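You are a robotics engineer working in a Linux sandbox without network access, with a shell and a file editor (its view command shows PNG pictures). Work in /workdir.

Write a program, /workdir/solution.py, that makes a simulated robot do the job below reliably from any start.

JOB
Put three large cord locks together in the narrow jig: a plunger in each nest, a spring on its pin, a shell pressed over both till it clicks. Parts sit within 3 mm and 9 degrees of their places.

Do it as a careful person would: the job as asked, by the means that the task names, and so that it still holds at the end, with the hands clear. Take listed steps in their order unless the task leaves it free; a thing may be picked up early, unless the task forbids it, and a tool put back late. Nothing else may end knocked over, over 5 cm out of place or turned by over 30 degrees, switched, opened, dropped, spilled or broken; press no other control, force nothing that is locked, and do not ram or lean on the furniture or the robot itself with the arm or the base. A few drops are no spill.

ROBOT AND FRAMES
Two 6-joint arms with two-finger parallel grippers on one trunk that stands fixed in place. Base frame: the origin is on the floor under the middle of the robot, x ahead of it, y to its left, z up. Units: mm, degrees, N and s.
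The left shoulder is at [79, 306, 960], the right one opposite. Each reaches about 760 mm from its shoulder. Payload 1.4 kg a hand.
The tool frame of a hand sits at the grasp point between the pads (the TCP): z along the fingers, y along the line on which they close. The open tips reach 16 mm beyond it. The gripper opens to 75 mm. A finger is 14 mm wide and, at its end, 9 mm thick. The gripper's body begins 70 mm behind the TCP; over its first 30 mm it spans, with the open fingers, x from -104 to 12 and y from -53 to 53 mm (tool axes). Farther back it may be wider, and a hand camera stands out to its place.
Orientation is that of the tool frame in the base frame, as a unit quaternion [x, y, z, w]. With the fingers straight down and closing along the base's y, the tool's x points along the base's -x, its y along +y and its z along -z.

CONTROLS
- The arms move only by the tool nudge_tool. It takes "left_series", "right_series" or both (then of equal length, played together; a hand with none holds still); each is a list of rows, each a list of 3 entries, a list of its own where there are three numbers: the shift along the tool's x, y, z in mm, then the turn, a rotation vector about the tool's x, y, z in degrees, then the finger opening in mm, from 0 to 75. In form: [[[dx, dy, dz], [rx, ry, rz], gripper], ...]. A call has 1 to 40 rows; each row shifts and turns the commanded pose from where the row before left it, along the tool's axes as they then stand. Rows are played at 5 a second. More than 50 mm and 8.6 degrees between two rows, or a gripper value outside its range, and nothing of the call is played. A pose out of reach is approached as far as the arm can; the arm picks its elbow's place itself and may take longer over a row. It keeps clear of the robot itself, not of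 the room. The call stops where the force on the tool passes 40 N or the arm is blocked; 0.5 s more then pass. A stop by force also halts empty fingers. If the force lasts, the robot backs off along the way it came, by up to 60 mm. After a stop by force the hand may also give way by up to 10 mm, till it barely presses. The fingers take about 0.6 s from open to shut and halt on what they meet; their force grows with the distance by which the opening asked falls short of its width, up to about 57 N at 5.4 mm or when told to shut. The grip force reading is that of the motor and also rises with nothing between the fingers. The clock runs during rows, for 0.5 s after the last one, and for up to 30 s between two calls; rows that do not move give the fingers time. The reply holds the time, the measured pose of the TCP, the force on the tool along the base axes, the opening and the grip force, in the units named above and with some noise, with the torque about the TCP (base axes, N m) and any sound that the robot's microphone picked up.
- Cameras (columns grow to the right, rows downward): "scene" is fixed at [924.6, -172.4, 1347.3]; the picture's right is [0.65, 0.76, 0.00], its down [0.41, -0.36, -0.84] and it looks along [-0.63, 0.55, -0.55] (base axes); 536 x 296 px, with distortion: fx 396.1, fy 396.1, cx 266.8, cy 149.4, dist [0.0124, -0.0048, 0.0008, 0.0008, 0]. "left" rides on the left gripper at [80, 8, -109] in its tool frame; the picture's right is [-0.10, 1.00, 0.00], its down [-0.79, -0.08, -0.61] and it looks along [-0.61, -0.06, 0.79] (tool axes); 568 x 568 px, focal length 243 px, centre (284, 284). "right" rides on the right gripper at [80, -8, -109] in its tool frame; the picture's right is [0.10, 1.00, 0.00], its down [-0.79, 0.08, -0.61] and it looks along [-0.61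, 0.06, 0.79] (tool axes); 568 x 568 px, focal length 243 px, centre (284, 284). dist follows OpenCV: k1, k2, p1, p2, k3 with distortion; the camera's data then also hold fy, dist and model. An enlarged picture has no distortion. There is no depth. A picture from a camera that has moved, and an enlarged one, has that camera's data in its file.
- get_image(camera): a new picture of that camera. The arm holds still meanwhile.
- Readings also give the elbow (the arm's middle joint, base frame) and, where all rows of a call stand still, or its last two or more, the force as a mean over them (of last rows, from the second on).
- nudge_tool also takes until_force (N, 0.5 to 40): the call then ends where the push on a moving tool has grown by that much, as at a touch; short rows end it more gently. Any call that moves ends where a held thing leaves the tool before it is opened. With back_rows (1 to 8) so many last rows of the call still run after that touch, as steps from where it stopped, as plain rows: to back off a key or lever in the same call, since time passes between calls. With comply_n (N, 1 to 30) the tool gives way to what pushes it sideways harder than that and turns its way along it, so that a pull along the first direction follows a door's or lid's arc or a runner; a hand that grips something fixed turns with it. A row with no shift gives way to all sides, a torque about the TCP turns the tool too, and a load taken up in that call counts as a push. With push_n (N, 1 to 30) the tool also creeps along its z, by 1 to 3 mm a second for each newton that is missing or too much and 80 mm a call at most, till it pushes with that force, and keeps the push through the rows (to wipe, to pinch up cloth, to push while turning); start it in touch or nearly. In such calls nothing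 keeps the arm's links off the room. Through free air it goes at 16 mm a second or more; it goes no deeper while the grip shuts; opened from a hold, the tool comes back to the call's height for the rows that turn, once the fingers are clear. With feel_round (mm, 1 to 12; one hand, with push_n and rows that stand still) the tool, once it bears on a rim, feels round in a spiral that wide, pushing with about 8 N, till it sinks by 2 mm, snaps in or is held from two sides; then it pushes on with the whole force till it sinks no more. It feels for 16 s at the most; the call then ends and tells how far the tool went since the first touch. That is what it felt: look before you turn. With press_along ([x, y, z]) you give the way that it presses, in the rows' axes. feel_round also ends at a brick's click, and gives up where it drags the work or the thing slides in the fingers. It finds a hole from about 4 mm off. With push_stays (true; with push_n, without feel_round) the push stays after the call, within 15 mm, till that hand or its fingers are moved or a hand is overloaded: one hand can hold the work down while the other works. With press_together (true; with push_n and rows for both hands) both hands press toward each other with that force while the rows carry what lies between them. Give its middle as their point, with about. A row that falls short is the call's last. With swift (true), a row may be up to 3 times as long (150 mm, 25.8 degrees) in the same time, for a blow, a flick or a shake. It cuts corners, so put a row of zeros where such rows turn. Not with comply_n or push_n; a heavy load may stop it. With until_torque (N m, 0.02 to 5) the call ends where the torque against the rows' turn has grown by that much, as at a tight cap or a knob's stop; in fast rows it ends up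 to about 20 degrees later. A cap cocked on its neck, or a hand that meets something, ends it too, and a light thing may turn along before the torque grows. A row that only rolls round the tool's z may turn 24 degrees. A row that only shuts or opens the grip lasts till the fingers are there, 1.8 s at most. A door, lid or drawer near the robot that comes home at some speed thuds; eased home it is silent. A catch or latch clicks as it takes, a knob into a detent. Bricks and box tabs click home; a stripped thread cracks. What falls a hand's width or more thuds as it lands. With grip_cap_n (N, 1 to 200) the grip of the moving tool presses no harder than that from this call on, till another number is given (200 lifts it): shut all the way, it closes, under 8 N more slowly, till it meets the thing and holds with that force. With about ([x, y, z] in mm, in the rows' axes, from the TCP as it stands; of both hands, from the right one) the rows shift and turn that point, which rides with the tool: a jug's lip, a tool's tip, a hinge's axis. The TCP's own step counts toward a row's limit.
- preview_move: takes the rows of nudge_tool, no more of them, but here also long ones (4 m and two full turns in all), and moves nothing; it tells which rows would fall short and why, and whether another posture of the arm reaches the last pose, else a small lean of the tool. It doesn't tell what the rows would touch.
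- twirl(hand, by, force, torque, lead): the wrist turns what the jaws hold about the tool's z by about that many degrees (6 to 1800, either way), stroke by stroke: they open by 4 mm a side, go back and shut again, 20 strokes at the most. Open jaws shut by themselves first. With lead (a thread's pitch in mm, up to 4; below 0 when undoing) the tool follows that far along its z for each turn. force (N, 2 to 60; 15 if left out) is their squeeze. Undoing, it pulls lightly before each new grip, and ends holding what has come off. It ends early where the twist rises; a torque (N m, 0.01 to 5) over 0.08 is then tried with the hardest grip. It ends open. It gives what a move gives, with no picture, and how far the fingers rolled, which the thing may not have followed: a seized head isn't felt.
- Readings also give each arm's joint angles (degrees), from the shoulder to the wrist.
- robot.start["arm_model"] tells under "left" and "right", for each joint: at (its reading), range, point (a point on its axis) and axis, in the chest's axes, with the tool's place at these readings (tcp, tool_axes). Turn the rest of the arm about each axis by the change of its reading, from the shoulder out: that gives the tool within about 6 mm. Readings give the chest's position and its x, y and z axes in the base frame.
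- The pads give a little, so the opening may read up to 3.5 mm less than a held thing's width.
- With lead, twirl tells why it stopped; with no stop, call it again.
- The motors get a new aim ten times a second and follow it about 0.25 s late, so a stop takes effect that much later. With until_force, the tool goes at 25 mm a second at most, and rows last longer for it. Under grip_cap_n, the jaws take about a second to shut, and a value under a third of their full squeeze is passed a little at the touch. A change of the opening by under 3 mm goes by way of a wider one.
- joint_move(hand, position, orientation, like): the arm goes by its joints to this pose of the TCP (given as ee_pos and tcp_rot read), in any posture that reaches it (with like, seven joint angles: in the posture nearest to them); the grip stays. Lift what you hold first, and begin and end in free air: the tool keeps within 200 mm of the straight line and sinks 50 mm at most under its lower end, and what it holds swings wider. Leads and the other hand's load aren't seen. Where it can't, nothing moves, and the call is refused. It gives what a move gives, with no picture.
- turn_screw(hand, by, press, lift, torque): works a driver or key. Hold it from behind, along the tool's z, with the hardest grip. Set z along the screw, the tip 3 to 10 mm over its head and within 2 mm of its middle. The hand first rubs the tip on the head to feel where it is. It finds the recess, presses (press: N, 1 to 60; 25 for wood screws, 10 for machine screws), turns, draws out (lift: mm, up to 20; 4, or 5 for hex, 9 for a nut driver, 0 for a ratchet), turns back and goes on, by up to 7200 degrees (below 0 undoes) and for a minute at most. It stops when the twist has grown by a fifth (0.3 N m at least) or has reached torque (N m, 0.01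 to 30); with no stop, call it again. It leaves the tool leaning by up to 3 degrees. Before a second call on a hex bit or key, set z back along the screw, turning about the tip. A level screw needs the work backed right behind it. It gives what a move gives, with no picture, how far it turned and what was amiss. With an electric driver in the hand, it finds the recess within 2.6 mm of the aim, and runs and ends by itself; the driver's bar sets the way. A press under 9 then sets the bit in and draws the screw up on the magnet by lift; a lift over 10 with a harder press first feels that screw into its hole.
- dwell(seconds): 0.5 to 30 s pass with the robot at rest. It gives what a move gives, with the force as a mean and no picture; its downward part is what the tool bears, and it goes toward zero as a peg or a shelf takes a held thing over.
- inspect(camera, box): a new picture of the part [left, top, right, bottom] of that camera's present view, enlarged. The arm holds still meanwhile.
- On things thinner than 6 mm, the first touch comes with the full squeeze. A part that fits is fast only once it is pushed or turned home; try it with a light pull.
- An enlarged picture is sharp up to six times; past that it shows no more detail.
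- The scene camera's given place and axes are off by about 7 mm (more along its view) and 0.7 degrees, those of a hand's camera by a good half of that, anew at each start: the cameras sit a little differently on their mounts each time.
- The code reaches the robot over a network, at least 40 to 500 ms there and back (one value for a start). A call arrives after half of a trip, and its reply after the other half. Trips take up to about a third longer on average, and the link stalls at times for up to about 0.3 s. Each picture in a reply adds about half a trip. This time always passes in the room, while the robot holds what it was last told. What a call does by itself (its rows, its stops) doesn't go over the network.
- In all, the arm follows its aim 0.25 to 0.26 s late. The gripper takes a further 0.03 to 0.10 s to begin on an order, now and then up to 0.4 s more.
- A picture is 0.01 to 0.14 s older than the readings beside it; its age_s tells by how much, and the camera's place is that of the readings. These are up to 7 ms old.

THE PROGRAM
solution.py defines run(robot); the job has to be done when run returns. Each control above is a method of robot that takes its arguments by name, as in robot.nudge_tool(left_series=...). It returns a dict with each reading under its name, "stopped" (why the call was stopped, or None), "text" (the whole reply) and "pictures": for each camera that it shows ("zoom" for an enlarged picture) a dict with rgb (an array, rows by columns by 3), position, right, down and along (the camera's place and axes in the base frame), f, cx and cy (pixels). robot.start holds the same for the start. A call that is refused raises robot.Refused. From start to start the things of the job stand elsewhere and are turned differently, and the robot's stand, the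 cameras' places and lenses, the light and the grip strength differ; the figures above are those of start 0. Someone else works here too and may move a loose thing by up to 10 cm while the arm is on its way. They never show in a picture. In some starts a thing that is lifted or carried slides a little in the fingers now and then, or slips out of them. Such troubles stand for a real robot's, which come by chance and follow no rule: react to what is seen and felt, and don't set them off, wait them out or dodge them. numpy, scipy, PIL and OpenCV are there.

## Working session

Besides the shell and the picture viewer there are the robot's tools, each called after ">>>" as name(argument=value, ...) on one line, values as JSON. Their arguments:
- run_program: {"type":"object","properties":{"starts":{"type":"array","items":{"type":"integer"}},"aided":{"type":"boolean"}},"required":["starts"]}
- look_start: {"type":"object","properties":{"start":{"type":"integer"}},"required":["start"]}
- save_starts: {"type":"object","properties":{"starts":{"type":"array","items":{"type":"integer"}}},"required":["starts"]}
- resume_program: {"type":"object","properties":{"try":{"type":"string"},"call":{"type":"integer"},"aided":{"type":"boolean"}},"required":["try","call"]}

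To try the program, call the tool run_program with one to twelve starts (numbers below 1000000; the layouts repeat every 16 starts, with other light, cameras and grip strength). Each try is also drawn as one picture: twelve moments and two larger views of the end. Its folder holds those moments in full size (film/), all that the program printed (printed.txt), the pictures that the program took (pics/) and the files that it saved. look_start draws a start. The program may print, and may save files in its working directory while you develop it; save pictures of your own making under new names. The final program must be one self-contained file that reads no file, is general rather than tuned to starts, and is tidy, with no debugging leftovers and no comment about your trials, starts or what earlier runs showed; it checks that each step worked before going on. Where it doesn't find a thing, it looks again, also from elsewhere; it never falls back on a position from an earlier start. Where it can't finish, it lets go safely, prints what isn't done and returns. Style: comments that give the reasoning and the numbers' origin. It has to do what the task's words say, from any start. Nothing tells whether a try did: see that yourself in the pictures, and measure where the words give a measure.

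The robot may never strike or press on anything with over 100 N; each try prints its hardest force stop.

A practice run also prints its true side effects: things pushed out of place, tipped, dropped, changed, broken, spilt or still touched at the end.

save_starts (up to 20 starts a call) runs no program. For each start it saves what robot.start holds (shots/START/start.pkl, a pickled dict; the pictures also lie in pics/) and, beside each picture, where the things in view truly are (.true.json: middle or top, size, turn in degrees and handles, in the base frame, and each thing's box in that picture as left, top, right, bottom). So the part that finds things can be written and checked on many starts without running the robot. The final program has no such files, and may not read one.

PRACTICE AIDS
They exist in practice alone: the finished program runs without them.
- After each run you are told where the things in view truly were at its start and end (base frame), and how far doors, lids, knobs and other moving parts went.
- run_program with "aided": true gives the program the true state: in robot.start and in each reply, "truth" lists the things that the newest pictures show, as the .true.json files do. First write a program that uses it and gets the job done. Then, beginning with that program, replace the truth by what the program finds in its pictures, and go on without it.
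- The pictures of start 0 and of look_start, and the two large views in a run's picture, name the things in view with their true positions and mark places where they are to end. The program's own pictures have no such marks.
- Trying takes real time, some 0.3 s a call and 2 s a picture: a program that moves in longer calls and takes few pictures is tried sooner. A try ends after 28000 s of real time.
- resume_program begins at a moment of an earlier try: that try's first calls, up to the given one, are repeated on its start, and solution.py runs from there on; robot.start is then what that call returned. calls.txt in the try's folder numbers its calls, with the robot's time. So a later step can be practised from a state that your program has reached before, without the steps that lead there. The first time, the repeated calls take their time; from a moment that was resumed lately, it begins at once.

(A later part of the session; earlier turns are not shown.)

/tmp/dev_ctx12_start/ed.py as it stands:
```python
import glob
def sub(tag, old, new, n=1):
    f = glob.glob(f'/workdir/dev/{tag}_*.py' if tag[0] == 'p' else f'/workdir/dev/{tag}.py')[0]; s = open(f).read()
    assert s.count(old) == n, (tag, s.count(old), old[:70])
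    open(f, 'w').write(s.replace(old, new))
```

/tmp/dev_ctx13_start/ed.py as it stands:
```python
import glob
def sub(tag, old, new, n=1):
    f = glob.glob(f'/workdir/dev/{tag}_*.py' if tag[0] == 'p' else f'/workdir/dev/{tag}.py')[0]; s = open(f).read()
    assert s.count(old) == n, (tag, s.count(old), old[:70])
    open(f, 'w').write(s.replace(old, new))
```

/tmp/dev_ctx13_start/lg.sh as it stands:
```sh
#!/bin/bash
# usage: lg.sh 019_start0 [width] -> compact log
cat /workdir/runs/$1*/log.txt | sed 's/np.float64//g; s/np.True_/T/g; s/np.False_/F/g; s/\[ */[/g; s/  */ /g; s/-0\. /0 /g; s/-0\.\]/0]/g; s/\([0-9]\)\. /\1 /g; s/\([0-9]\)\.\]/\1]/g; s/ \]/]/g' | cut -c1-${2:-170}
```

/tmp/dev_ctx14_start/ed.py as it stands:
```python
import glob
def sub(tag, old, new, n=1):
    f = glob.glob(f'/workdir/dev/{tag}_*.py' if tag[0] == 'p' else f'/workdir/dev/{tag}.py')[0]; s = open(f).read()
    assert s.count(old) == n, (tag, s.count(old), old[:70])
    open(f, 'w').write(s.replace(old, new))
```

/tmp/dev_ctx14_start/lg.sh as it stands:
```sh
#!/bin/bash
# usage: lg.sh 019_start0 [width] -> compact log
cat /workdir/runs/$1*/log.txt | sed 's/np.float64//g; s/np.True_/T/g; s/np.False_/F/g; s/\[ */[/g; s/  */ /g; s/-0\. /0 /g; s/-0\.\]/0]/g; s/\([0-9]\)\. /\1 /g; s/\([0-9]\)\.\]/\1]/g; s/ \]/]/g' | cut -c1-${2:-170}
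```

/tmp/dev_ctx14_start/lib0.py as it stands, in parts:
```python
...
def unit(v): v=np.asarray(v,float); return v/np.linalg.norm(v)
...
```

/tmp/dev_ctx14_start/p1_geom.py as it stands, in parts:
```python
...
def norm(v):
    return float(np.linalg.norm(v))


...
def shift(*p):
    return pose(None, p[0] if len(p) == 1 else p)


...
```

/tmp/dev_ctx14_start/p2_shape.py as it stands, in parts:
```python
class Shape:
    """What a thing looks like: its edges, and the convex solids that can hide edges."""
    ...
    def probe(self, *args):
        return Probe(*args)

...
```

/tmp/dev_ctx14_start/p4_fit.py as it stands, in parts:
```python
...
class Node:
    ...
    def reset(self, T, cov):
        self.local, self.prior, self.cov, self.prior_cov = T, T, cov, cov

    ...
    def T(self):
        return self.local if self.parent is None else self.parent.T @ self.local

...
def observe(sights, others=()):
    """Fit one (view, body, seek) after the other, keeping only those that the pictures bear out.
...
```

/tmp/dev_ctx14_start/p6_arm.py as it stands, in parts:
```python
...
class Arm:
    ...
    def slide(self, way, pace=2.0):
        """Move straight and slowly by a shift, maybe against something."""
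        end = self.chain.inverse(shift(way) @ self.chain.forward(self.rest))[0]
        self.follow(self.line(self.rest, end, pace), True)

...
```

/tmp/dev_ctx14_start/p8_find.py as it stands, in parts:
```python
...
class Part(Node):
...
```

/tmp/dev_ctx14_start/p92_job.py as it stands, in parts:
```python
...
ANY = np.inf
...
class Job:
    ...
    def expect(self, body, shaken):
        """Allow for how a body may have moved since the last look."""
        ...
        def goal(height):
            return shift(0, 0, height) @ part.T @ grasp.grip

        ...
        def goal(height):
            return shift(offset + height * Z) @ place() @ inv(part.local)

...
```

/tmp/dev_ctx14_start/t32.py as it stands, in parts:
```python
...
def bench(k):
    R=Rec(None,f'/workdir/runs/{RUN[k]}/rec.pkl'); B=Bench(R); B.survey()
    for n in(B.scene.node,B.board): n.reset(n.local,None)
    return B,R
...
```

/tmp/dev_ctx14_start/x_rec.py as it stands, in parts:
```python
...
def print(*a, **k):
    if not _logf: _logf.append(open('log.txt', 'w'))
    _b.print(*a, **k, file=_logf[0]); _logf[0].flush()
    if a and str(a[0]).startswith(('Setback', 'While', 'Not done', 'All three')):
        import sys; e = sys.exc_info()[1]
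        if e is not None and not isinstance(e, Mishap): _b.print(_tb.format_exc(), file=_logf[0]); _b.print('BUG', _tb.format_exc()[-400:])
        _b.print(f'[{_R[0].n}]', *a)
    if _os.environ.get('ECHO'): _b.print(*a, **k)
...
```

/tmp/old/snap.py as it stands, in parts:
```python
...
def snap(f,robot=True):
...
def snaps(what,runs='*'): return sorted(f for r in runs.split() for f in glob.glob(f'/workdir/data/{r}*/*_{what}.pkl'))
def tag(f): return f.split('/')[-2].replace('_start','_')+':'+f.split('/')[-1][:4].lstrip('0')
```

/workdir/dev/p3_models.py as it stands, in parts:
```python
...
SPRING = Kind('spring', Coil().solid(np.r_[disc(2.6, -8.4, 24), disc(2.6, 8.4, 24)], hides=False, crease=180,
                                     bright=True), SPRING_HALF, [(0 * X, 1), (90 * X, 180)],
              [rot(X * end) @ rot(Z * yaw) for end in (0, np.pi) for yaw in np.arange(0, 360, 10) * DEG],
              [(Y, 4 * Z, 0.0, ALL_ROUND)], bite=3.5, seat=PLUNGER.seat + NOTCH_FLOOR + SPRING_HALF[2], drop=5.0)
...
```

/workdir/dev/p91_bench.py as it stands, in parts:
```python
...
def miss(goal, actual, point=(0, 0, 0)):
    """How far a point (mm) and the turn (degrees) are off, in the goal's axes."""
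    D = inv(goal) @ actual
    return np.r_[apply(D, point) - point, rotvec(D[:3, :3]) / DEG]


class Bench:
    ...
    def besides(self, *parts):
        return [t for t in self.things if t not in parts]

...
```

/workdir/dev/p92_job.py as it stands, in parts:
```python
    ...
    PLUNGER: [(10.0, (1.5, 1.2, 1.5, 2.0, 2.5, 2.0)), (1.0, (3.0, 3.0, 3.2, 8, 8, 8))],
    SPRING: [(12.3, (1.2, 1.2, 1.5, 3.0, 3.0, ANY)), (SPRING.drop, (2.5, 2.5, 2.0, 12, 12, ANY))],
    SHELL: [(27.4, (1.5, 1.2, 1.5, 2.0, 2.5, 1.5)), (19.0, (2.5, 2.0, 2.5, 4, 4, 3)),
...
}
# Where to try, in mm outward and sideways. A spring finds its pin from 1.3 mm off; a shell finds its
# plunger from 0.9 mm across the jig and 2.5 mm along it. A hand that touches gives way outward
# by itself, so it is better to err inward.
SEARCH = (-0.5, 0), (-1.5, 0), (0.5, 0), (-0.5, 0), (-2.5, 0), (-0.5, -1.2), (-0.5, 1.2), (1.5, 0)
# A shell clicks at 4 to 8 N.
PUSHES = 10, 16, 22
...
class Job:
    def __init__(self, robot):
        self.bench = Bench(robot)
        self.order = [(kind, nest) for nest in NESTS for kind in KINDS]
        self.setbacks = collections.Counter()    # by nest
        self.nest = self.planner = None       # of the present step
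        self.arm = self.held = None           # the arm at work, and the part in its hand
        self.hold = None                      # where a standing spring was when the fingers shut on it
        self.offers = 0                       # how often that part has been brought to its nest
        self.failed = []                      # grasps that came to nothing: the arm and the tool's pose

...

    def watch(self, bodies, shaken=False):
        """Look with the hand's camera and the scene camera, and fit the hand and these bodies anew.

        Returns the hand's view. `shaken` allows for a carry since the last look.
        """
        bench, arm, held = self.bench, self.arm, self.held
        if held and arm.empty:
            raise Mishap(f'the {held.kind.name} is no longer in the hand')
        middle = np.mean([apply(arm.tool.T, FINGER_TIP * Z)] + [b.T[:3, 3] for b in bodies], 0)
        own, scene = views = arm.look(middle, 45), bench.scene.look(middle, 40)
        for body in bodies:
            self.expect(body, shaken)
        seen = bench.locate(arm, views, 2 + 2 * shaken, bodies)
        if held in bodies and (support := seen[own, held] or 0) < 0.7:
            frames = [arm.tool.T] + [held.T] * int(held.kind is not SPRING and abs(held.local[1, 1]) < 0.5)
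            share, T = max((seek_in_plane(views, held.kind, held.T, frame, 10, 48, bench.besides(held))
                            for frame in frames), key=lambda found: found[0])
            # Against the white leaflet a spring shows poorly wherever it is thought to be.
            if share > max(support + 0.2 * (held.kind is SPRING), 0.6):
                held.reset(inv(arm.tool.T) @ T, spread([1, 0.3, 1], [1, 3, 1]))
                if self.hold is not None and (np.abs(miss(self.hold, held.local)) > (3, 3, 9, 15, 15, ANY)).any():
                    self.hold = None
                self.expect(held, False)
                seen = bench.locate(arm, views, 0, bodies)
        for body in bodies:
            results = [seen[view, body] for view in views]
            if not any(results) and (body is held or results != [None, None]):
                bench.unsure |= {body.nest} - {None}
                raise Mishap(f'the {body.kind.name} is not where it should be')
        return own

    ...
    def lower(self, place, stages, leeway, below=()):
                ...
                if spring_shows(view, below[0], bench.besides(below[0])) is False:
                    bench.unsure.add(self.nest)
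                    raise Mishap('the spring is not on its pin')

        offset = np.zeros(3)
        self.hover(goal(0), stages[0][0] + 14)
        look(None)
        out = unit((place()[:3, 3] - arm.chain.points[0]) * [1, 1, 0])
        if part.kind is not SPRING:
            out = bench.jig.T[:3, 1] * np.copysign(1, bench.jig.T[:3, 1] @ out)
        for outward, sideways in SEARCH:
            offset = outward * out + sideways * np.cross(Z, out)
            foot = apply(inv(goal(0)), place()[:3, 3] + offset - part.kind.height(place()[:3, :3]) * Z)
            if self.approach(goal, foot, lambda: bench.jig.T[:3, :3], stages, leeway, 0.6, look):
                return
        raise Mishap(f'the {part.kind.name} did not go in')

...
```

```bash
cd /workdir/dev; ./lg.sh 037_start33 170 | awk '/FETCH spring/{c++} c==1' | head -75; cat ws.py; cat wz.py
```

```text
FETCH spring 0 t=237 call 88
 grasp left cost 0.0 (seat 0.0) [-46.3 -125.1 17] axis [1 0.2 0] tilt 18 rough False stroke None cpu 1
 fix 90 left 0.93
 obs 94 jigo- brdo90 fngs0 m-2.9+0.6
 obs 94 spo100 sps98
 confirm 94 spring [-46.2 -124.8 16.9] up [0 0 1] doubt 0.0 nest None home False moved [0.3 0.1 -0.1]
 grasp left cost 0.0 (seat 0.0) [-46.2 -124.8 16.9] axis [1 0.2 0] tilt 18 rough False stroke None cpu 0
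 obs 97 jigo- brdo89 fngs0 sps100 spo100 m-3.1+0.1
 at 13.1 miss [0.8 -0.6 -1.1 -0.1 -0.1 -0.4] side 0.5 F1 n1 
 obs 100 jigo- brdo87 fngs0 sps74 spo100 m-3.1+0.2
 at 0.0 miss [0.1 0.5 -0.3 -0.2 -0.2 -0.4] side 0.4 F2 n1 
 grip 101 0 3.7 
 obs 104 jigo- brdo92 fngs0 sps- spo100 m-3.0+0.1
 target t=264 final True [-68.4 0.1 41.1] up [0 0 1] tilt 19 cpu 0
 fix 106 left 0.94
 obs 108 jigo93 brdo88 fngs88 pls97 plo78 sps- spo82 m-3.1-0.0
 obs 111 jigo93 brdo86 fngs88 pls98 plo78 sps- spo95 m-3.1-0.1
 at 12.3 miss [0.6 -0.7 -0.5 0.8 -0.2 -0.7] side -1.0 F-0 n1 
 obs 114 jigo92 brdo85 fngs91 pls97 plo77 sps- spo86 m-3.1+0.0
 at 12.3 miss [0.2 -0.9 -0.4 0.5 0.1 -0.7] side -0.8 F0 n1 
 obs 119 jigo93 brdo85 fngs93 pls98 plo77 sps- spo94 m-3.1-0.2
 at 12.3 miss [-0.7 -0.1 0.1 0.5 0.1 -0.6] side 0.3 F0 n3 
 obs 122 jigo93 brdo85 fngs89 m-3.2-0.1
 at 5.0 miss [0 0.4 2.3 0.6 -0.1 -0.6] side 0.4 F2 n1 
 BLOCKED
 obs 126 jigo92 brdo86 fngs86 pls96 plo78 sps- spo93 m-3.2-0.2
 at 12.3 miss [-0.3 0.4 0.9 0.5 0.1 -0.5] side 0.5 F0 n1 
 obs 133 jigo92 brdo86 fngs91 pls95 plo81 sps- spo93 m-3.2-0.3
 at 12.3 miss [-0.6 -1.4 -0.3 0.5 -0.1 -0.5] side -0.8 F0 n5 
 obs 142 jigo93 brdo86 fngs86 pls95 plo81 sps- spo89 m-3.2-0.3
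 at 12.3 miss [-0.1 -1 -0.4 0.4 0 -0.5] side -0.8 F0 n7 
 obs 147 jigo92 brdo85 fngs89 pls96 plo76 sps- spo93 m-3.2-0.3
 at 12.3 miss [-0.5 -0.4 -0.3 0.3 0.1 -0.4] side -0.1 F1 n3 
 obs 150 jigo93 brdo86 fngs92 m-3.3-0.1
 at 5.0 miss [0.1 0.1 4.4 0.3 -0.1 -0.4] side 0.0 F6 n1 
 BLOCKED
 obs 154 jigo92 brdo86 fngs89 pls97 plo78 sps- spo93 m-3.2+0.0
 at 12.3 miss [-1.5 -0.6 -0.1 0.4 -0.2 -0.3] side 0.3 F-1 n1 
 obs 157 jigo92 brdo86 fngs92 pls98 plo80 sps- spo95 m-3.2-0.3
 at 12.3 miss [-1.1 -0.8 -0.6 0.2 0.1 -0.4] side -0.1 F-0 n1 
 obs 160 jigo94 brdo85 fngs92 m-3.2-0.3
 at 5.0 miss [1.3 0.6 4.4 0.6 -0.6 -0.4] side -0.2 F5 n1 
 BLOCKED
 obs 164 jigo92 brdo87 fngs90 pls99 plo80 sps- spo94 m-3.2-0.2
 at 12.3 miss [-0.2 -0.6 -0.5 0.2 0 -0.5] side -0.4 F-0 n1 
 obs 167 jigo93 brdo85 fngs89 m-3.3-0.2
 at 5.0 miss [-0.5 -0.3 4.2 0.2 -0.1 -0.4] side 0.1 F6 n1 
 BLOCKED
 obs 172 jigo92 brdo86 fngs92 pls99 plo80 sps- spo100 m-3.3-0.2
 at 12.3 miss [-0.3 -1.3 -0.3 0.3 -0.1 -0.5] side -0.9 F1 n2 
 obs 177 jigo92 brdo86 fngs90 pls99 plo81 sps- spo93 m-3.3+0.1
 at 12.3 miss [0.8 0 0.1 0.3 -0.1 -0.5] side -0.5 F0 n3 
 obs 180 jigo92 brdo85 fngs90 m-3.4+0.0
 at 5.0 miss [0.2 -0.9 3.1 0.2 -0.2 -0.5] side -0.8 F3 n1 
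 BLOCKED
 obs 184 jigo92 brdo86 fngs89 pls97 plo78 sps- spo84 | sp [-0.4 0 -1.5] [0 0 0] m-3.3-0.3
 at 12.3 miss [-1.1 -0.3 1.5 0.3 -0.1 -0.6] side 0.3 F0 n1 
 obs 187 jigo92 brdo85 fngs87 m-3.3+0.2
 at 5.0 miss [-1 0.2 -0.5 0.1 0 -0.5] side 0.7 F1 n1 
 grip 188 12.7 12.9 
 obs 191 jigo91 brdo94 fngs88 m-3.3+0.1
 seek shell 0.38 [-0.5 -0.2 -4.5 0.1 0.8 0.2] cpu 0.7
 seek plunger 0.77 [0.1 -0.4 -4.7 0 -0.2 0.3] cpu 0.6
 obs 191 jigo91 brdo94 fngs88 pls96 plo77 m-3.3+0.1
 spring? True [0.99 1 1 0.07 0.04 0.01 0]
 examine 191 0 [('plunger', True, False, '[0.1 -0.4 -0.7]'), ('spring', True, False, '[0.1 -0.4 -0.7]')]
FETCH shell 0 t=446 call 191
 grasp left cost 1.6 (seat 1.2) [4.8 -280.2 14.1] axis [0 -1 0] tilt 29 rough False stroke None cpu 0
 fix 193 left 0.93
 obs 197 jigo- brdo- fngs75 m-3.3+0.0
 obs 197 sho98 shs100 | sh [-0.1 0.2 0] [6.7 0.8 -1.1]
 confirm 197 shell [4.6 -280.2 14] up [0.1 0 1] doubt 0.0 nest None home False moved [-0.1 0.1 0]
 grasp left cost 1.6 (seat 1.2) [4.6 -280.2 14] axis [0 -1 0] tilt 29 rough False stroke None cpu 0
 obs 200 jigo- brdo- fngs79 shs100 sho93 m-3.3+0.0
 at 23.1 miss [-0.5 -2.5 -0.4 -0.2 0.9 0.7] side -2.1 F2 n1 
import sys,glob,cv2,numpy as np
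run=glob.glob(f'/workdir/runs/{sys.argv[1]}*')[0]; fs=sorted(glob.glob(run+'/w*.jpg'))
want=[int(x) for x in sys.argv[2:]]
if len(want)==1 and want[0]<0: fs=fs[want[0]:]
else: fs=[f for f in fs if int(f[-8:-4]) in want]
ims=[cv2.resize(cv2.imread(f),(760,380),interpolation=cv2.INTER_AREA) for f in fs]
if len(ims)%2: ims.append(ims[0]*0)
cv2.imwrite('/workdir/pics/m.png',np.vstack([np.hstack(ims[i:i+2]) for i in range(0,len(ims),2)]))
import sys,glob,cv2,numpy as np
from env import *
st,L=loadrec(sys.argv[1]); ims=[]
for n in map(int,sys.argv[2:]):
    for m in (n-1,n):
        im=list(L[m-1][2]['pictures'].values())[0]['rgb']; h,w=im.shape[:2]; r=int(h*0.3)
        im=cv2.resize(im[h//2-r:h//2+r,w//2-r:w//2+r],(380,380),interpolation=cv2.INTER_CUBIC)[...,::-1].copy(); cv2.putText(im,str(m),(4,22),0,.8,(255,0,255),2); ims.append(im)
while len(ims)%4: ims.append(ims[0]*0)
cv2.imwrite('/workdir/pics/m.png',np.vstack([np.hstack(ims[i:i+4]) for i in range(0,len(ims),4)]))
```

```bash
cd /workdir/dev; cat > w2.py <<'EOF'
from snap import *
for f in snaps('watch',sys.argv[1]):
    job,a,k=snap(f,False)
    if job.held is None or job.held.kind is not SPRING or len(a[0])<2: continue
    arm=job.arm; J=job.bench.jig.T[:3,:3]; p=job.held.T[:3,3]
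    out=unit((p-arm.chain.points[0])*[1,1,0]); los=unit(p-arm.camera.node.T[:3,3]); sc=unit(p-job.bench.scene.node.T[:3,3])
    print(tag(f),'out',out@J,'los',los@J,'close',arm.tool.T[:3,1]@J,'scene',sc@J, 'hold',None if job.hold is None else job.hold[:3,3], job.held.local[:3,3])
EOF
python w2.py "037_start33 037_start34 036_start39 035_start41"; cat p90_plan.py
```

```text
035_41:96 out [ 0.8  0.6 -0. ] los [ 0.74 -0.19 -0.64] close [ 0.16  0.99 -0.01] scene [-0.49  0.39 -0.78] hold [ 2.12  0.   16.79] [ 1.88  0.   16.43]
035_41:99 out [ 0.8   0.61 -0.  ] los [ 0.76 -0.18 -0.63] close [0.17 0.99 0.01] scene [-0.49  0.39 -0.78] hold [ 2.12  0.   16.79] [ 2.08  0.   16.41]
035_41:102 out [ 0.8  0.6 -0. ] los [ 0.75 -0.18 -0.63] close [0.17 0.99 0.01] scene [-0.49  0.39 -0.78] hold [ 2.12  0.   16.79] [ 2.3  -0.01 16.74]
035_41:106 out [ 0.8  0.6 -0. ] los [ 0.75 -0.18 -0.64] close [0.17 0.99 0.  ] scene [-0.49  0.39 -0.78] hold [ 2.12  0.   16.79] [ 2.45  0.   17.07]
035_41:112 out [ 0.8  0.6 -0. ] los [ 0.75 -0.18 -0.63] close [0.17 0.99 0.  ] scene [-0.49  0.39 -0.78] hold [ 2.12  0.   16.79] [ 2.09 -0.01 16.42]
036_39:109 out [-0.51  0.86 -0.  ] los [-0.75  0.5  -0.43] close [-0.64 -0.76  0.01] scene [ 0.68  0.64 -0.35] hold [ 2.3   0.   15.92] [ 1.72  0.01 15.15]
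036_39:112 out [-0.52  0.86 -0.  ] los [-0.75  0.51 -0.41] close [-0.64 -0.77 -0.  ] scene [ 0.67  0.64 -0.37] hold [ 2.3   0.   15.92] [ 2.18  0.   15.06]
036_39:116 out [-0.52  0.86 -0.  ] los [-0.75  0.51 -0.41] close [-0.64 -0.77 -0.  ] scene [ 0.67  0.64 -0.37] hold [ 2.3   0.   15.92] [ 2.61  0.01 15.2 ]
036_39:331 out [-0.42  0.91 -0.  ] los [-0.6   0.57 -0.56] close [-0.77 -0.64  0.01] scene [ 0.72  0.61 -0.34] hold [ 1.35  0.   15.75] [ 0.93 -0.   14.99]
036_39:334 out [-0.42  0.91 -0.  ] los [-0.61  0.58 -0.54] close [-0.77 -0.64  0.  ] scene [ 0.71  0.61 -0.35] hold [ 1.35  0.   15.75] [ 0.94  0.   14.5 ]
036_39:338 out [-0.42  0.91 -0.  ] los [-0.61  0.58 -0.54] close [-0.77 -0.64  0.  ] scene [ 0.71  0.61 -0.35] hold [ 1.35  0.   15.75] [ 1.5  -0.   15.39]
037_33:106 out [0.85 0.53 0.  ] los [ 0.46 -0.6  -0.65] close [0.77 0.64 0.  ] scene [-0.46  0.46 -0.76] hold [ 1.2   0.   16.56] [ 0.89  0.   15.94]
037_33:109 out [0.85 0.53 0.  ] los [ 0.48 -0.59 -0.65] close [0.77 0.64 0.03] scene [-0.45  0.45 -0.77] hold [ 1.2   0.   16.56] [ 0.95 -0.   15.84]
037_33:112 out [0.85 0.53 0.  ] los [ 0.47 -0.59 -0.66] close [0.77 0.64 0.03] scene [-0.45  0.45 -0.77] hold [ 1.2   0.   16.56] [ 1.16  0.02 16.41]
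037_33:117 out [0.85 0.53 0.  ] los [ 0.47 -0.59 -0.66] close [0.77 0.64 0.03] scene [-0.45  0.45 -0.77] hold [ 1.2   0.   16.56] [ 1.11  0.01 16.3 ]
037_33:124 out [0.85 0.53 0.  ] los [ 0.47 -0.59 -0.65] close [0.77 0.64 0.02] scene [-0.45  0.45 -0.77] hold [ 1.2   0.   16.56] [ 1.05  0.02 16.28]
037_33:131 out [0.85 0.53 0.  ] los [ 0.48 -0.59 -0.66] close [0.77 0.64 0.03] scene [-0.45  0.45 -0.77] hold [ 1.2   0.   16.56] [ 1.06  0.01 16.18]
037_33:140 out [0.85 0.53 0.  ] los [ 0.47 -0.59 -0.66] close [0.77 0.64 0.03] scene [-0.45  0.45 -0.77] hold [ 1.2   0.   16.56] [ 0.95  0.01 16.02]
037_33:145 out [0.85 0.53 0.  ] los [ 0.47 -0.59 -0.66] close [0.77 0.64 0.02] scene [-0.45  0.45 -0.77] hold [ 1.2   0.   16.56] [ 0.97  0.01 16.1 ]
037_33:152 out [0.85 0.53 0.  ] los [ 0.48 -0.59 -0.65] close [0.77 0.64 0.03] scene [-0.45  0.45 -0.77] hold [ 1.2   0.   16.56] [ 0.99  0.02 16.16]
037_33:155 out [0.85 0.53 0.  ] los [ 0.47 -0.59 -0.65] close [0.77 0.64 0.02] scene [-0.45  0.45 -0.77] hold [ 1.2   0.   16.56] [ 1.    0.02 16.21]
037_33:162 out [0.85 0.53 0.  ] los [ 0.47 -0.59 -0.66] close [0.77 0.64 0.02] scene [-0.45  0.45 -0.77] hold [ 1.2   0.   16.56] [ 1.02  0.02 16.28]
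037_33:170 out [0.85 0.53 0.  ] los [ 0.47 -0.59 -0.66] close [0.77 0.64 0.03] scene [-0.45  0.45 -0.77] hold [ 1.2   0.   16.56] [ 1.11  0.02 16.41]
037_33:175 out [0.85 0.53 0.  ] los [ 0.47 -0.59 -0.65] close [0.77 0.64 0.02] scene [-0.45  0.45 -0.77] hold [ 1.2   0.   16.56] [ 0.94  0.   16.01]
037_33:182 out [0.85 0.52 0.  ] los [ 0.47 -0.59 -0.65] close [0.77 0.64 0.03] scene [-0.45  0.45 -0.77] hold [ 1.2   0.   16.56] [ 1.    0.02 16.21]
037_34:84 out [ 0.81  0.58 -0.  ] los [ 0.76 -0.02 -0.65] close [-0.01  1.   -0.  ] scene [-0.63  0.48 -0.62] hold [ 2.32  0.   17.05] [ 2.06  0.   16.24]
037_34:87 out [ 0.81  0.58 -0.  ] los [ 0.78 -0.01 -0.63] close [-0.01  1.    0.02] scene [-0.62  0.48 -0.62] hold [ 2.32  0.   17.05] [ 2.44  0.01 17.03]
037_34:94 out [ 0.81  0.58 -0.  ] los [ 0.77 -0.01 -0.63] close [-0.01  1.    0.01] scene [-0.62  0.47 -0.62] hold [ 2.32  0.   17.05] [ 2.16  0.01 16.87]
037_34:264 out [ 0.86  0.52 -0.  ] los [ 0.88 -0.02 -0.48] close [-0.    1.    0.01] scene [-0.59  0.5  -0.64] hold [ 2.16  0.   15.99] [ 0.67  0.   13.48]
037_34:267 out [ 0.86  0.52 -0.  ] los [ 0.88 -0.02 -0.47] close [-0.    1.    0.02] scene [-0.58  0.49 -0.65] hold [ 2.16  0.   15.99] [ 1.88 -0.02 15.11]
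037_34:274 out [ 0.86  0.52 -0.  ] los [ 0.89 -0.01 -0.45] close [-0.01  1.    0.03] scene [-0.58  0.49 -0.65] hold [ 2.16  0.   15.99] [ 0.79 -0.01 13.94]
037_34:278 out [ 0.86  0.52 -0.  ] los [ 0.88 -0.01 -0.48] close [-0.01  1.    0.02] scene [-0.58  0.49 -0.65] hold [ 2.16  0.   15.99] [ 3.46  0.03 18.38]
037_34:284 out [ 0.86  0.52 -0.  ] los [ 0.89 -0.01 -0.46] close [-0.01  1.    0.03] scene [-0.58  0.49 -0.65] hold [ 2.16  0.   15.99] [ 1.37  0.   15.15]
# ----------------------------------------------------------------------------
# Choosing grasps.
# ----------------------------------------------------------------------------
PLAY = 3.0                                    # between each open finger and the part, as a rule
REGRASP = 4.0                                 # the cost of setting a part down on the way
DRAG = 28.0                                   # the soft arm lags by up to 8 mm of this
BARE_HAND = hand_shape(10)


@functools.cache
def grasps(kind):
    """All the clean ways to hold a kind: the tool's poses in the part's frame, the widths, and costs."""
    found, thin = [], X if kind is SPRING else Y
    for axis, aim, cost, turns in kind.grips:
        for turn in turns * DEG:
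            along = rot(axis * turn) @ (X if axis[2] else Z)
            R = np.c_[np.cross(axis, along), axis, along]
            width = 2 * kind.half @ np.abs(axis)
            found.append((pose(R, aim - along * (FINGER_TIP - kind.bite)), width, cost))
            # A part that lies flat is taken with a corner of the pads, which just touches the table.
            down = thin * np.sign(along @ thin)
            if along @ down > 0.5 and abs(axis @ thin) < 0.5:
                corner = np.array([np.clip(40 * R[:, 0] @ down, -5.5, 5.5), 0, FINGER_TIP])
                lowest = max(down @ R @ [x, 0, z] for z, *sides, _ in FINGER_BULK[-2:] for x in sides)
                depth = min(kind.half @ np.abs(thin) - 0.1, 5.0)
                origin = aim - R @ (corner * [0.5, 0, 1] - 0.8 * depth * Z)
                found.append((pose(R, origin + down * (depth - lowest - origin @ down)), width, cost + 0.6))
    return tuple(np.array(column) for column in zip(*found))


def ramp(value, free, worst, cost, give=0.0):
    """No cost at `free`, growing to `cost` at `worst`, and not allowed beyond, but for a share `give`."""
    share = np.maximum((value - free) / (worst - free), 0)
    return np.where(share > 1 + give, np.inf, cost * share ** 2)


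def tool_costs(arm, tools, widths, space, eye, give=0.0, play=PLAY, shut=np.inf):
    """What it costs an arm to work with its tool at each of these poses, which lie close together.

    The fingers open by `play` from their widths, and may close as far as `shut`.
    """
    costs = ramp(np.abs(tools[:, 2, 1]), 0.12, 0.6, 20) + ramp(tools[:, 2, 2], -0.75, -0.3, 3.5, give)
    point = (tools @ [0, 0, FINGER_TIP, 1]).mean(0)[:3]
    # A typical posture tells how the readings will be off there.
    out = unit((point - arm.chain.points[0]) * [1, 1, 0])
    typical = arm.chain.inverse(pose(np.c_[-out, np.cross(Z, out), -Z] @ rot(-0.4 * Y), point))[0]
    offset = arm.error.predict(typical, arm.travel + 100)[0]
    live = np.nonzero(costs < np.inf)[0]
    for rise in (40, 0):
        read = tools[live]
        read[:, :3, :3] = rot(-offset[3:]) @ read[:, :3, :3]
        read[:, :3, 3] += rise * Z - offset[:3]
        q, room = arm.chain.inverse(read)
        # With the elbow bent by less than 30 degrees the force reading runs wild.
        costs[live] += ramp(room / DEG, 15, 3, 1.5, give) + ramp(q[:, 2] / DEG, 50, 30, 1.5, give)
        keep = costs[live] < np.inf
        live, q = live[keep], q[keep]
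    if len(live):
        tools, widths = tools[live], np.broadcast_to(widths, len(costs))[live]
        extra = ramp(space.links(arm.chain, q), 30, 5, 3, give)
        for width in np.unique(widths):
            inner = min(width, shut)
            floor, rest = space.hand(tools[widths == width], hand_balls(inner, play + (width - inner) / 2))
            extra[widths == width] += ramp(floor, 1.5, -0.4, 0.7, 4 * give) + ramp(rest, 7, 0.5, 4, give)
        # The hand's camera sees best from 55 degrees off the plumb line. The scene camera should
        # see the fingertips too, and from another side.
        sight = tools[:, :3, :3] @ unit([80, 0, -125])
        toward = unit(eye - point)
        extra += ((np.arccos(sight[:, 2]) / DEG - 52) / 35) ** 2 + 6 * np.maximum(sight @ toward - 0.75, 0)
        eyes = ((eye - tools[:, :3, 3])[:, None] @ tools[:, :3, :3])[:, 0]
        bones = arm.chain.skeleton(q)[:, 1:] - point
        bones = np.concatenate([bones, (bones[:, 1:] + bones[:, :-1]) / 2], 1)
        extra += 2.0 * (BARE_HAND.hides(eyes, np.array([0, 0, FINGER_TIP + 4]), 1.0)
                        | (np.linalg.norm(np.cross(bones, toward), axis=2).min(1) < 60))
        costs[live] += extra
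    return costs


def grasp_costs(arm, kind, T, space, eye, give=0.0):
    """For each clean grasp of a part at T: what it costs this arm, and the best tool pose for it."""
    keys, widths, plain = grasps(kind)
    twins = T @ kind.twins
    if kind is SPRING:
        # It is never held by its lower end.
        twins = twins[twins[:, 2, 2] > -0.5]
    tools = twins[:, None] @ keys
    costs = tool_costs(arm, tools.reshape(-1, 4, 4), np.tile(widths, len(twins)), space, eye, give)
    costs = costs.reshape(len(twins), -1) + plain
    return costs.min(0), tools[costs.argmin(0), np.arange(len(keys))]


def pinches(part, random, count=4000):
    """Rough ways to take a part that lies too awkwardly for a clean one: clean grasps, askew at random.

    The closing pads square the part up, or at least hold it well enough to bring it into the open.
    Returns the tool's poses, the widths to clear, the clean grasps' poses and numbers, and costs.
    """
    kind = part.kind
    keys, widths, plain = grasps(kind)
    clean = (part.T @ kind.twins)[:, None] @ keys
    twin, key = np.nonzero((np.abs(clean[..., 2, 1]) < 0.15) & (clean[..., 2, 2] < -0.3))
    chosen = random.integers(len(key), size=count)
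    clean, key, reach = clean[twin, key][chosen], key[chosen], max(0.5 * kind.half[0], 4.5)
    lean, yaw, slide, lift = random.uniform(-1, 1, (4, count)) * [[0.55], [0.8], [reach], [3]]
    lean *= random.random(count) < 0.6
    level = unit(np.cross(clean[:, :3, 1], Z))
    R = (Rotation.from_rotvec(yaw[:, None] * Z) * Rotation.from_rotvec(lean[:, None] * level)).as_matrix()
    tools = clean.copy()
    tools[:, :3, :3] = R @ clean[:, :3, :3]
    tools[:, :3, 3] += ((clean - tools)[:, :3, 2] * (FINGER_TIP - 3) + slide[:, None] * level
                        + np.maximum(lift, 0)[:, None] * Z)
    # Centre the fingers on the part, and see how much of it comes between the pads.
    corners = part.shape.corners
    bulk = np.concatenate([corners * [a, 1, b] if kind is not SPRING else corners * [1, 1, a * (2 * b - 1)]
                           for a in (0.2, 0.5, 0.75, 1) for b in (0.2, 0.6, 1)])
    bulk = apply(part.T, bulk[random.choice(len(bulk), 300)])
    local = (bulk - tools[:, None, :3, 3]) @ tools[:, :3, :3]
    low, high = local[..., 1].min(1), local[..., 1].max(1)
    tools[:, :3, 3] += tools[:, :3, 1] * ((low + high) / 2)[:, None]
    between = (np.abs(local[..., 0]) < 5) & (local[..., 2] < FINGER_TIP - 1)
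    caught = np.where(between, local[..., 1], -99).max(1) - np.where(between, local[..., 1], 99).min(1)
    good = (caught > 0.9 * widths[key]) & (between.mean(1) > 0.04)
    # Pads that meet a broad side askew may not square it up. A standing spring is round.
    askew = lean ** 2 + yaw ** 2 * (kind is not SPRING or abs(part.T[2, 2]) < 0.5)
    costs = plain[key] + askew * (6 + widths[key] / 2) + 0.4 * np.maximum(lift, 0) + (slide / reach) ** 2
    return tools[good], np.ceil(high - low)[good], clean[good], key[good], costs[good]


class Grasp:
    """How an arm is to take a part. `grip` is the tool's pose in the part's frame.

    The fingers must clear `span` by `play`. Shut, they stand `width` apart along `axis` of the part.
    """

    def __init__(self, cost, arm, part, tool, width, span=None, clean=None, play=PLAY):
        self.cost, self.arm, self.part, self.width, self.play = cost, arm, part, width, play
        self.grip, self.span = inv(part.T) @ tool, span or width
        self.axis = part.T[:3, :3].T @ (tool if clean is None else clean)[:3, 1]
        self.rough = clean is not None
        self.stroke = None                    # if set, the shut fingers only drag the part so far


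class Planner:
    """Plans how to bring a part of a kind to a nest, if need be by way of free spots on the mat."""

    def __init__(self, bench, kind, nest, without=()):
        self.bench, self.kind, self.nest, self.eye = bench, kind, nest, bench.scene.node.T[:3, 3]
        for self.give in (0.0, 0.15, 0.3):
            self.last = self.costs(self.seat(), bench.space(without, nest), self.give)
            if self.last.min() < np.inf:
                break

    def blocker(self):
        """The loose part that stands in the hand's way to the nest, if there is one."""
        loose = [p for p in self.bench.parts if p.nest is None]

        def cost(kept):
            return Planner(self.bench, self.kind, self.nest, [p for p in loose if p is not kept]).last.min()

        return max(loose, key=cost) if self.last.min() > cost(None) + 3 * REGRASP else None

    def seat(self):
        return shift(0, 0, self.kind.drop) @ self.bench.seat(self.kind, self.nest)

    def costs(self, T, space, give=0.0):
        return np.concatenate([grasp_costs(arm, self.kind, T, space, self.eye, give)[0] for arm in self.bench.arms])

    def detours(self):
        """The stops, what is left to do from each, and what is left to do once the part is held by each grasp."""
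        space, stops, table = self.bench.space(), [], []
        for spot in self.bench.free_spots():
            for rest, span in self.kind.rests:
                for yaw in np.arange(0, span, 22.5 * DEG):
                    stops.append(pose(rot(Z * yaw) @ rest, spot + Z * self.kind.height(rest)))
                    table.append(self.costs(stops[-1], space) + (rest[2, 2] < 0.5))
        table, onward = np.array(table).reshape(-1, len(self.last)), self.last
        for _ in range(4):
            left = (table + onward).min(1) + REGRASP
            onward = np.minimum(self.last, (table + left[:, None]).min(0, initial=np.inf))
        return stops, left, onward

    def grasp(self, parts, grudge):
        """The best way to take one of the parts, or None. grudge(arm, part, tools) gives further costs."""
        firsts = []
        for part in parts:
            space = self.bench.space(without=[part], nest=part.nest)
            for k, arm in enumerate(self.bench.arms):
                costs, tools = grasp_costs(arm, self.kind, part.T, space, self.eye)
                firsts.append((k, part, costs + part.doubt + grudge(arm, part, tools), tools))

        def best(onward):
            totals = np.array([costs + onward.reshape(2, -1)[k] for k, _, costs, _ in firsts])
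            row, key = np.unravel_index(totals.argmin(), totals.shape)
            k, part, _, tools = firsts[row]
            return Grasp(totals[row, key], self.bench.arms[k], part, tools[key], grasps(self.kind)[1][key])

        found = best(self.last)
        if found.cost >= 2 * REGRASP + self.last.min():
            found = best(self.detours[2])
        if found.cost > 7 * REGRASP + self.last.min():
            found = min([found, *(g for part in parts for g in self.pinch(part, grudge))], key=lambda g: g.cost)
        if found.cost > 15 * REGRASP + self.last.min():
            found = min([found, *(g for part in parts for g in self.drag(part, grudge))], key=lambda g: g.cost)
        return found if found.cost < np.inf else None

    def pinch(self, part, grudge):
        """Yields the best rough ways to take a part, out of some batches."""
        space, random = self.bench.space(without=[part]), np.random.default_rng(0)
        for _ in range(8):
            tools, spans, clean, keys, plain = pinches(part, random)
            for arm, onward in zip(self.bench.arms, self.detours[2].reshape(2, -1)):
                for play, cost in ((PLAY, 3 * REGRASP), (1.5, 4 * REGRASP)):
                    costs = (plain + cost + part.doubt + grudge(arm, part, tools) + onward[keys]
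                             + tool_costs(arm, tools, spans, space, self.eye, 0.1, play, 2 * part.kind.half[1]))
                    k = costs.argmin()
                    yield Grasp(costs[k], arm, part, tools[k], grasps(part.kind)[1][keys[k]], spans[k], clean[k], play)

    def drag(self, part, grudge, count=4000):
        """Yields for each arm the best of some random ways to draw a part into the open, with shut fingertips on it."""
        bench, random, tips = self.bench, np.random.default_rng(0), hand_balls(0)[0][0]
        space, top = bench.space(without=[part]), part.T[:3, 3] + Z * part.kind.height(part.T[:3, :3])
        for arm in bench.arms:
            yaw, tilt, aside, way = random.uniform([-1, 0, -6, 0], [1, 1, 6, 2 * np.pi], (count, 4)).T
            tools = np.tile(np.eye(4), (count, 1, 1))
            R = tools[:, :3, :3] = Rotation.from_euler(
                'ZY', np.c_[heading(top - arm.chain.points[0]) + yaw, np.pi - tilt]).as_matrix()
            contact = tips[(R[:, 2] @ tips.T).argmin(1)] * [1, 0, 1] + aside[:, None] * Y
            tools[:, :3, 3] = top - (R @ contact[..., None])[..., 0]
            strokes = DRAG * np.c_[np.cos(way), np.sin(way), 0 * way]
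            costs = 12 * REGRASP + self.last.min() + part.doubt + grudge(arm, part, tools) + (aside / 4) ** 2
            for share in (0, 0.5, 1):
                moved = tools.copy()
                moved[:, :3, 3] += share * strokes
                costs += tool_costs(arm, moved, 0, space, self.eye, 0.1, 0.5)
            # It should end clear of all, and nearer to the arm.
            ends = part.T[:3, 3] + strokes
            costs += (ramp(space.gaps(ends)[:, 1:].min(1), 35, 8, 12) + np.where(bench.allowed(ends), 0, np.inf)
                      + ramp(np.linalg.norm((ends - arm.chain.points[0])[:, :2], axis=1), 500, 700, 8))
            k = costs.argmin()
            grasp = Grasp(costs[k], arm, part, tools[k], 0, play=0.5)
            grasp.stroke = strokes[k]
            yield grasp

    def target(self, arm, part, seat_cost):
        """Where to put a part as it is now held: its pose there, and whether that is its place in the nest."""
        def best(T, space):
            twins = T @ part.kind.twins
            if part.kind is SPRING:
                # Its own ends are alike, but the fingers must be at the upper one.
                twins = twins[twins[:, 2, 2] * (inv(part.local) @ [0, 0, FINGER_TIP - 3, 1])[2] > -0.5]
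            costs = tool_costs(arm, twins @ inv(part.local), round(arm.width + 1), space, self.eye, self.give + 0.2)
            return costs.min(), twins[costs.argmin()]

        cost, T = best(self.seat(), self.bench.space(nest=self.nest))
        found = cost + seat_cost, shift(0, 0, -self.kind.drop) @ T, True
        if found[0] >= 2 * REGRASP + self.last.min():
            space, (stops, left, _) = self.bench.space(), self.detours
            for stop, onward in zip(stops, np.minimum(left, 60)):
                if onward < found[0] and space.gaps(stop[:3, 3])[1:].min() > 25:
                    cost, T = best(stop, space)
                    found = min(found, (cost + onward + (abs(T[2, 2]) < 0.5), T, False), key=lambda f: f[0])
        if found[0] == np.inf:
            raise Mishap(f'no place was found to put the {part.kind.name}')
        return found[1:]


def best_order(bench):
    """The leaflet's order, unless a finished lock would then stand in the hand's way."""
    eye = bench.scene.node.T[:3, 3]

    @functools.cache
    def cost(kind, nest, done):
        placed = [Part(k, bench.seat(k, n), None) for k, n in done]
        for part, (_, n) in zip(placed, done):
            part.nest = n
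        space = bench.space(without=bench.parts, nest=nest, extra=placed)
        T = shift(0, 0, kind.drop) @ bench.seat(kind, nest)
        return min(40, *(grasp_costs(arm, kind, T, space, eye)[0].min() for arm in bench.arms))

    def total(order):
        return sum(cost(kind, nest, frozenset(order[:k])) for k, (kind, nest) in enumerate(order))

    leaflet = [(kind, 0) for kind in KINDS] + [(kind, nest) for kind in KINDS for nest in (1, 2)]
    # Near the end of its reach the hand cannot lean any other way, so the farthest nest must come first.
    hardest, far = max((cost(SHELL, nest, frozenset()), nest) for nest in (0, 2))
    far_first = [(kind, nest) for nest in (far, 1, 2 - far) for kind in KINDS]
    return far_first if hardest > 5 or total(far_first) < total(leaflet) - 2 else leaflet
```

```bash
cd /workdir/dev; cp -r /workdir/dev /tmp/dev_ctx15_start 2>/dev/null; cat > /tmp/e1.py <<'EOF'
from ed import sub
sub('p92', '''        for body in bodies:
            self.expect(body, shaken)
        seen = bench.locate(arm, views, 2 + 2 * shaken, bodies)
        if held in bodies and (support := seen[own, held] or 0) < 0.7:
''', '''        for body in bodies:
            self.expect(body, shaken)
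        seen = self.locate(views, 2 + 2 * shaken, bodies)
        if held in bodies and (support := seen[own, held] or 0) < 0.7:
''')
sub('p92', '''                seen = bench.locate(arm, views, 0, bodies)
        for body in bodies:
''', '''                seen = self.locate(views, 0, bodies)
        for body in bodies:
''')
sub('p92', '''    def watch(self, bodies, shaken=False):
''', '''    def locate(self, views, seek, bodies):
        """Fit the hand and these bodies. Returns the support for each view and body."""
        own, held, seen = views[0], self.held, self.bench.locate(self.arm, views, seek, bodies)
        if held in bodies and self.hold is not None:
            # In front of the jig's edges a spring fits nearly as well a few mm off: only a clear gain shows a slide.
            unmoved = Part(SPRING, self.hold, None, self.arm.tool)
            support = SPRING.shape.probe(own, unmoved, self.bench.besides(held), 4, 4.0).support()
            if (seen[own, held] or 0) > min(support + 0.15, 0.97):
                self.hold = held.local
            else:
                held.reset(self.hold, held.cov)
                seen[own, held] = support * (support > Shape.least)
        return seen

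    def watch(self, bodies, shaken=False):
''')
sub('p92', '''        self.hold = None                      # where a standing spring was when the fingers shut on it
''', '''        self.hold = None                      # how a spring that was taken standing sits in the hand
''')
sub('p92', '''# Where to try, in mm outward and sideways. A spring finds its pin from 1.3 mm off; a shell finds its
# plunger from 0.9 mm across the jig and 2.5 mm along it. A hand that touches gives way outward
# by itself, so it is better to err inward.
SEARCH = (-0.5, 0), (-1.5, 0), (0.5, 0), (-0.5, 0), (-2.5, 0), (-0.5, -1.2), (-0.5, 1.2), (1.5, 0)
''', '''# Where to try, in mm along the way that matters most and across it. A shell finds its plunger from
# 0.9 mm across the jig and 2.5 mm along it. A spring finds its pin from 1.3 mm off, and its place
# is least sure along the hand camera's view.
SEARCH = (0, 0), (-1, 0), (1, 0), (0, 0), (-2, 0), (2, 0), (0, -1.2), (0, 1.2)
''')
sub('p92', '''        if part.kind is not SPRING:
            out = bench.jig.T[:3, 1] * np.copysign(1, bench.jig.T[:3, 1] @ out)
        for outward, sideways in SEARCH:
            offset = outward * out + sideways * np.cross(Z, out)
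''', '''        way = unit(np.cross(goal(0)[:3, 1], Z)) if part.kind is SPRING else bench.jig.T[:3, 1]
        way = way * np.copysign(1, way @ out)
        for along, across in SEARCH:
            # A hand that touches gives way outward by itself, so it is better to err inward.
            offset = along * way + across * np.cross(Z, way) - 0.5 * out
''')
sub('p92', "(SPRING.drop, (2.5, 2.5, 2.0, 12, 12, ANY))", "(SPRING.drop, (2.5, 2.5, 1.5, 12, 12, ANY))")
EOF
PYTHONPATH=. python /tmp/e1.py; grep -n "least" p2_shape.py
cat > w3.py <<'EOF'
from snap import *
# chain of looks: carry the hold from look to look; then the same with slides put in
if os.environ.get('OWN'):
    def locate(self, arm, views, seek, bodies=(), others=None):
        own, scene = views
        sights = [(own, self.jig, seek), (own, self.board, seek), (scene, arm.body, 1.5 * seek)]
        sights += [(view, body, seek) for body in bodies for view in (views if body.parent else views[::-1])]
        seen = dict(zip((s[:2] for s in sights), observe(sights, others or self.things)))
        arm.cross_checked = seen[scene, arm.body] and (seen[own, self.jig] or seen[own, self.board])
        return seen
    Bench.locate=locate
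H0=H=None
for f in snaps('watch',sys.argv[1]):
    job,a,k=snap(f,False)
    if job.held is None or job.held.kind is not SPRING or job.held not in a[0] or job.hold is None: continue
    if H0 is None or not np.allclose(H0,job.hold): H0=H=job.hold
    out=[]
    for dz in (0,-3,3,-6,6):
        job,a,k=snap(f); held=job.held; job.hold=H@shift(0,0,dz); held.local=job.hold
        try: job.watch(*a,**k); m=miss(H0,held.local); out.append(f'{m[2]:5.1f}({norm(m[:2]):.1f})'+('' if job.hold is not None else '!'))
        except Mishap as e: out.append('  MISHAP  ')
        if dz==0: new=job.hold
    H=new if new is not None else H
    print(tag(f),'S' if len(a)>1 and a[1] else ' ',*out,flush=True)
EOF
export OMP_NUM_THREADS=1; R="037_start34 036_start39 035_start41"; (OWN=1 timeout 560 python w3.py "$R" > /tmp/w3a.txt 2>&1 &) ; timeout 560 python w3.py "$R" > /tmp/w3b.txt 2>&1; sleep 5; paste /tmp/w3b.txt /tmp/w3a.txt
```

```text
5:    least = 0.55
035_41:92 S   0.4(0.1)   0.4(0.1)   0.6(0.0)   0.3(0.2)   0.7(0.1)	035_41:92 S   0.4(0.1)   0.3(0.2)   0.6(0.0)   0.1(0.3)   0.7(0.1)
035_41:96 S   0.2(0.1)   0.1(0.2)   0.3(0.1)   0.0(0.3)   0.5(0.0)	035_41:96 S   0.2(0.1)   0.1(0.2)   0.4(0.1)   0.0(0.3)   0.5(0.0)
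035_41:99     0.2(0.1)  -2.8(0.1)   0.3(0.1)  -5.8(0.1)  -5.9(0.9)!	035_41:99     0.2(0.1)  -2.8(0.1)   0.3(0.1)  -5.8(0.1)  -2.8(2.4)!
035_41:102     0.2(0.1)  -2.8(0.1)  -0.2(0.0)  -5.8(0.1)  -2.7(0.0)	035_41:102     0.2(0.1)  -2.8(0.1)  -0.2(0.2)  -5.8(0.1)  -0.3(0.2)
035_41:106     0.2(0.1)  -2.8(0.1)   0.5(0.1)  -5.8(0.1)   0.3(0.0)	035_41:106     0.2(0.1)  -2.8(0.1)   0.5(0.0)  -5.8(0.1)   0.3(0.0)
035_41:112     0.2(0.1)  -2.8(0.1)  -0.2(0.0)  -5.8(0.1)  -2.2(1.9)!	035_41:112     0.2(0.1)  -2.8(0.1)  -0.3(0.1)  -5.8(0.1)   5.4(9.2)!
036_39:105 S   1.0(0.1)   1.0(0.1)   1.0(0.0)   0.9(0.2)   1.1(0.0)	036_39:105 S   1.0(0.1)   0.9(0.1)   1.0(0.0)  -1.4(4.3)!   1.1(0.0)
036_39:109 S   1.0(0.3)   0.9(0.3)   0.7(0.1)   0.5(1.2)!   1.2(0.4)!	036_39:109 S   0.9(0.3)   0.9(0.3)   1.0(0.4)   0.8(0.3)   1.1(0.4)!
036_39:112     1.0(0.3)  -2.0(0.3)   0.3(0.8)  -5.0(0.3)  -1.4(0.5)!	036_39:112     0.9(0.3)  -2.1(0.3)   0.4(0.8)  -5.1(0.3)  -1.3(0.6)!
036_39:116     1.0(0.3)   0.4(0.9)   0.7(0.4)  -5.0(0.3)   0.1(1.9)!	036_39:116     0.9(0.3)   0.4(0.9)   0.9(0.9)  -5.1(0.3)   0.1(1.9)!
036_39:327 S   0.0(0.0)   0.7(0.1)   0.9(0.1)   0.7(0.3)   1.1(0.0)	036_39:327 S   0.0(0.0)   0.7(0.1)   0.9(0.1)   0.7(0.2)   0.9(0.1)
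036_39:331 S   0.0(0.0)   1.4(0.2)   3.0(0.0)   0.1(3.8)!   1.5(0.1)	036_39:331 S   1.6(0.3)   1.4(0.2)   3.0(0.0)  -0.3(4.4)!   1.7(0.3)
036_39:334     0.0(0.0)   0.1(0.4)   0.1(0.1)   0.1(0.4)   6.2(9.4)!	036_39:334     0.3(0.5)   0.2(0.5)  -1.3(2.0)!   0.2(0.5)   0.4(1.4)!
036_39:338     0.0(0.0)  -0.6(2.3)!   0.7(0.3)  -6.0(0.0)  -0.7(2.5)!	036_39:338     0.3(0.5)  -2.7(0.5)   0.8(0.5)  -5.7(0.5)  -0.7(2.4)!
037_34:80 S   0.8(0.0)   0.7(0.0)   0.9(0.0)   0.7(0.1)   1.0(0.1)	037_34:80 S   0.8(0.0)   0.7(0.0)   0.9(0.1)   0.7(0.1)   1.0(0.1)
037_34:84 S  -0.0(0.1)  -0.1(0.1)   2.0(0.1)  -0.2(0.0)   7.2(7.1)!	037_34:84 S  -0.0(0.1)  -2.2(0.0)   1.8(0.1)  -0.2(0.0)   7.2(7.1)!
037_34:87    -0.0(0.1)  -3.0(0.1)   0.7(0.3)  -6.0(0.1)   0.9(0.3)	037_34:87    -0.0(0.1)  -3.0(0.1)   0.4(0.0)  -6.0(0.1)   0.6(0.1)
037_34:94    -0.0(0.1)  -3.0(0.1)  -1.2(0.4)!  -6.0(0.1)   3.1(0.3)	037_34:94    -0.0(0.1)  -3.0(0.1)  -1.3(0.4)!  -6.0(0.1)   3.1(0.3)
037_34:260 S   2.9(0.1)   2.7(0.3)   3.0(0.0)   2.6(0.4)   3.1(0.1)	037_34:260 S   2.9(0.1)   2.8(0.1)   3.0(0.0)   1.4(5.2)!   3.1(0.1)
037_34:264 S   6.6(9.1)!  -0.1(0.1)   6.8(9.4)!   6.5(8.9)!   6.4(8.5)!	037_34:264 S   6.6(8.9)!   6.2(8.0)!   6.8(9.4)!   6.5(8.9)!   6.4(8.5)!
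037_34:267     2.5(0.1)   2.4(0.2)   2.6(0.1)   2.5(0.1)   6.1(5.1)!	037_34:267     2.5(0.1)   2.4(0.2)   2.6(0.1)   2.5(0.2)   6.1(5.1)!
037_34:274    -2.5(0.1)  -2.8(0.1)  -1.7(1.3)!  -3.5(0.1)  -2.1(0.6)!	037_34:274    -3.3(1.6)!  -2.8(0.1)  -1.7(1.3)!  -3.5(0.1)  -2.7(1.0)!
037_34:278    -2.5(0.1)  -5.5(0.1)   0.5(0.1)  -8.5(0.1)   1.4(0.1)	037_34:278     2.5(0.1)   1.2(0.3)  -1.0(4.0)!  -3.5(0.1)   5.4(5.5)!
037_34:284    -2.5(0.1)  -5.5(0.1)   0.5(0.1)  -8.5(0.1)   3.2(0.2)	
```

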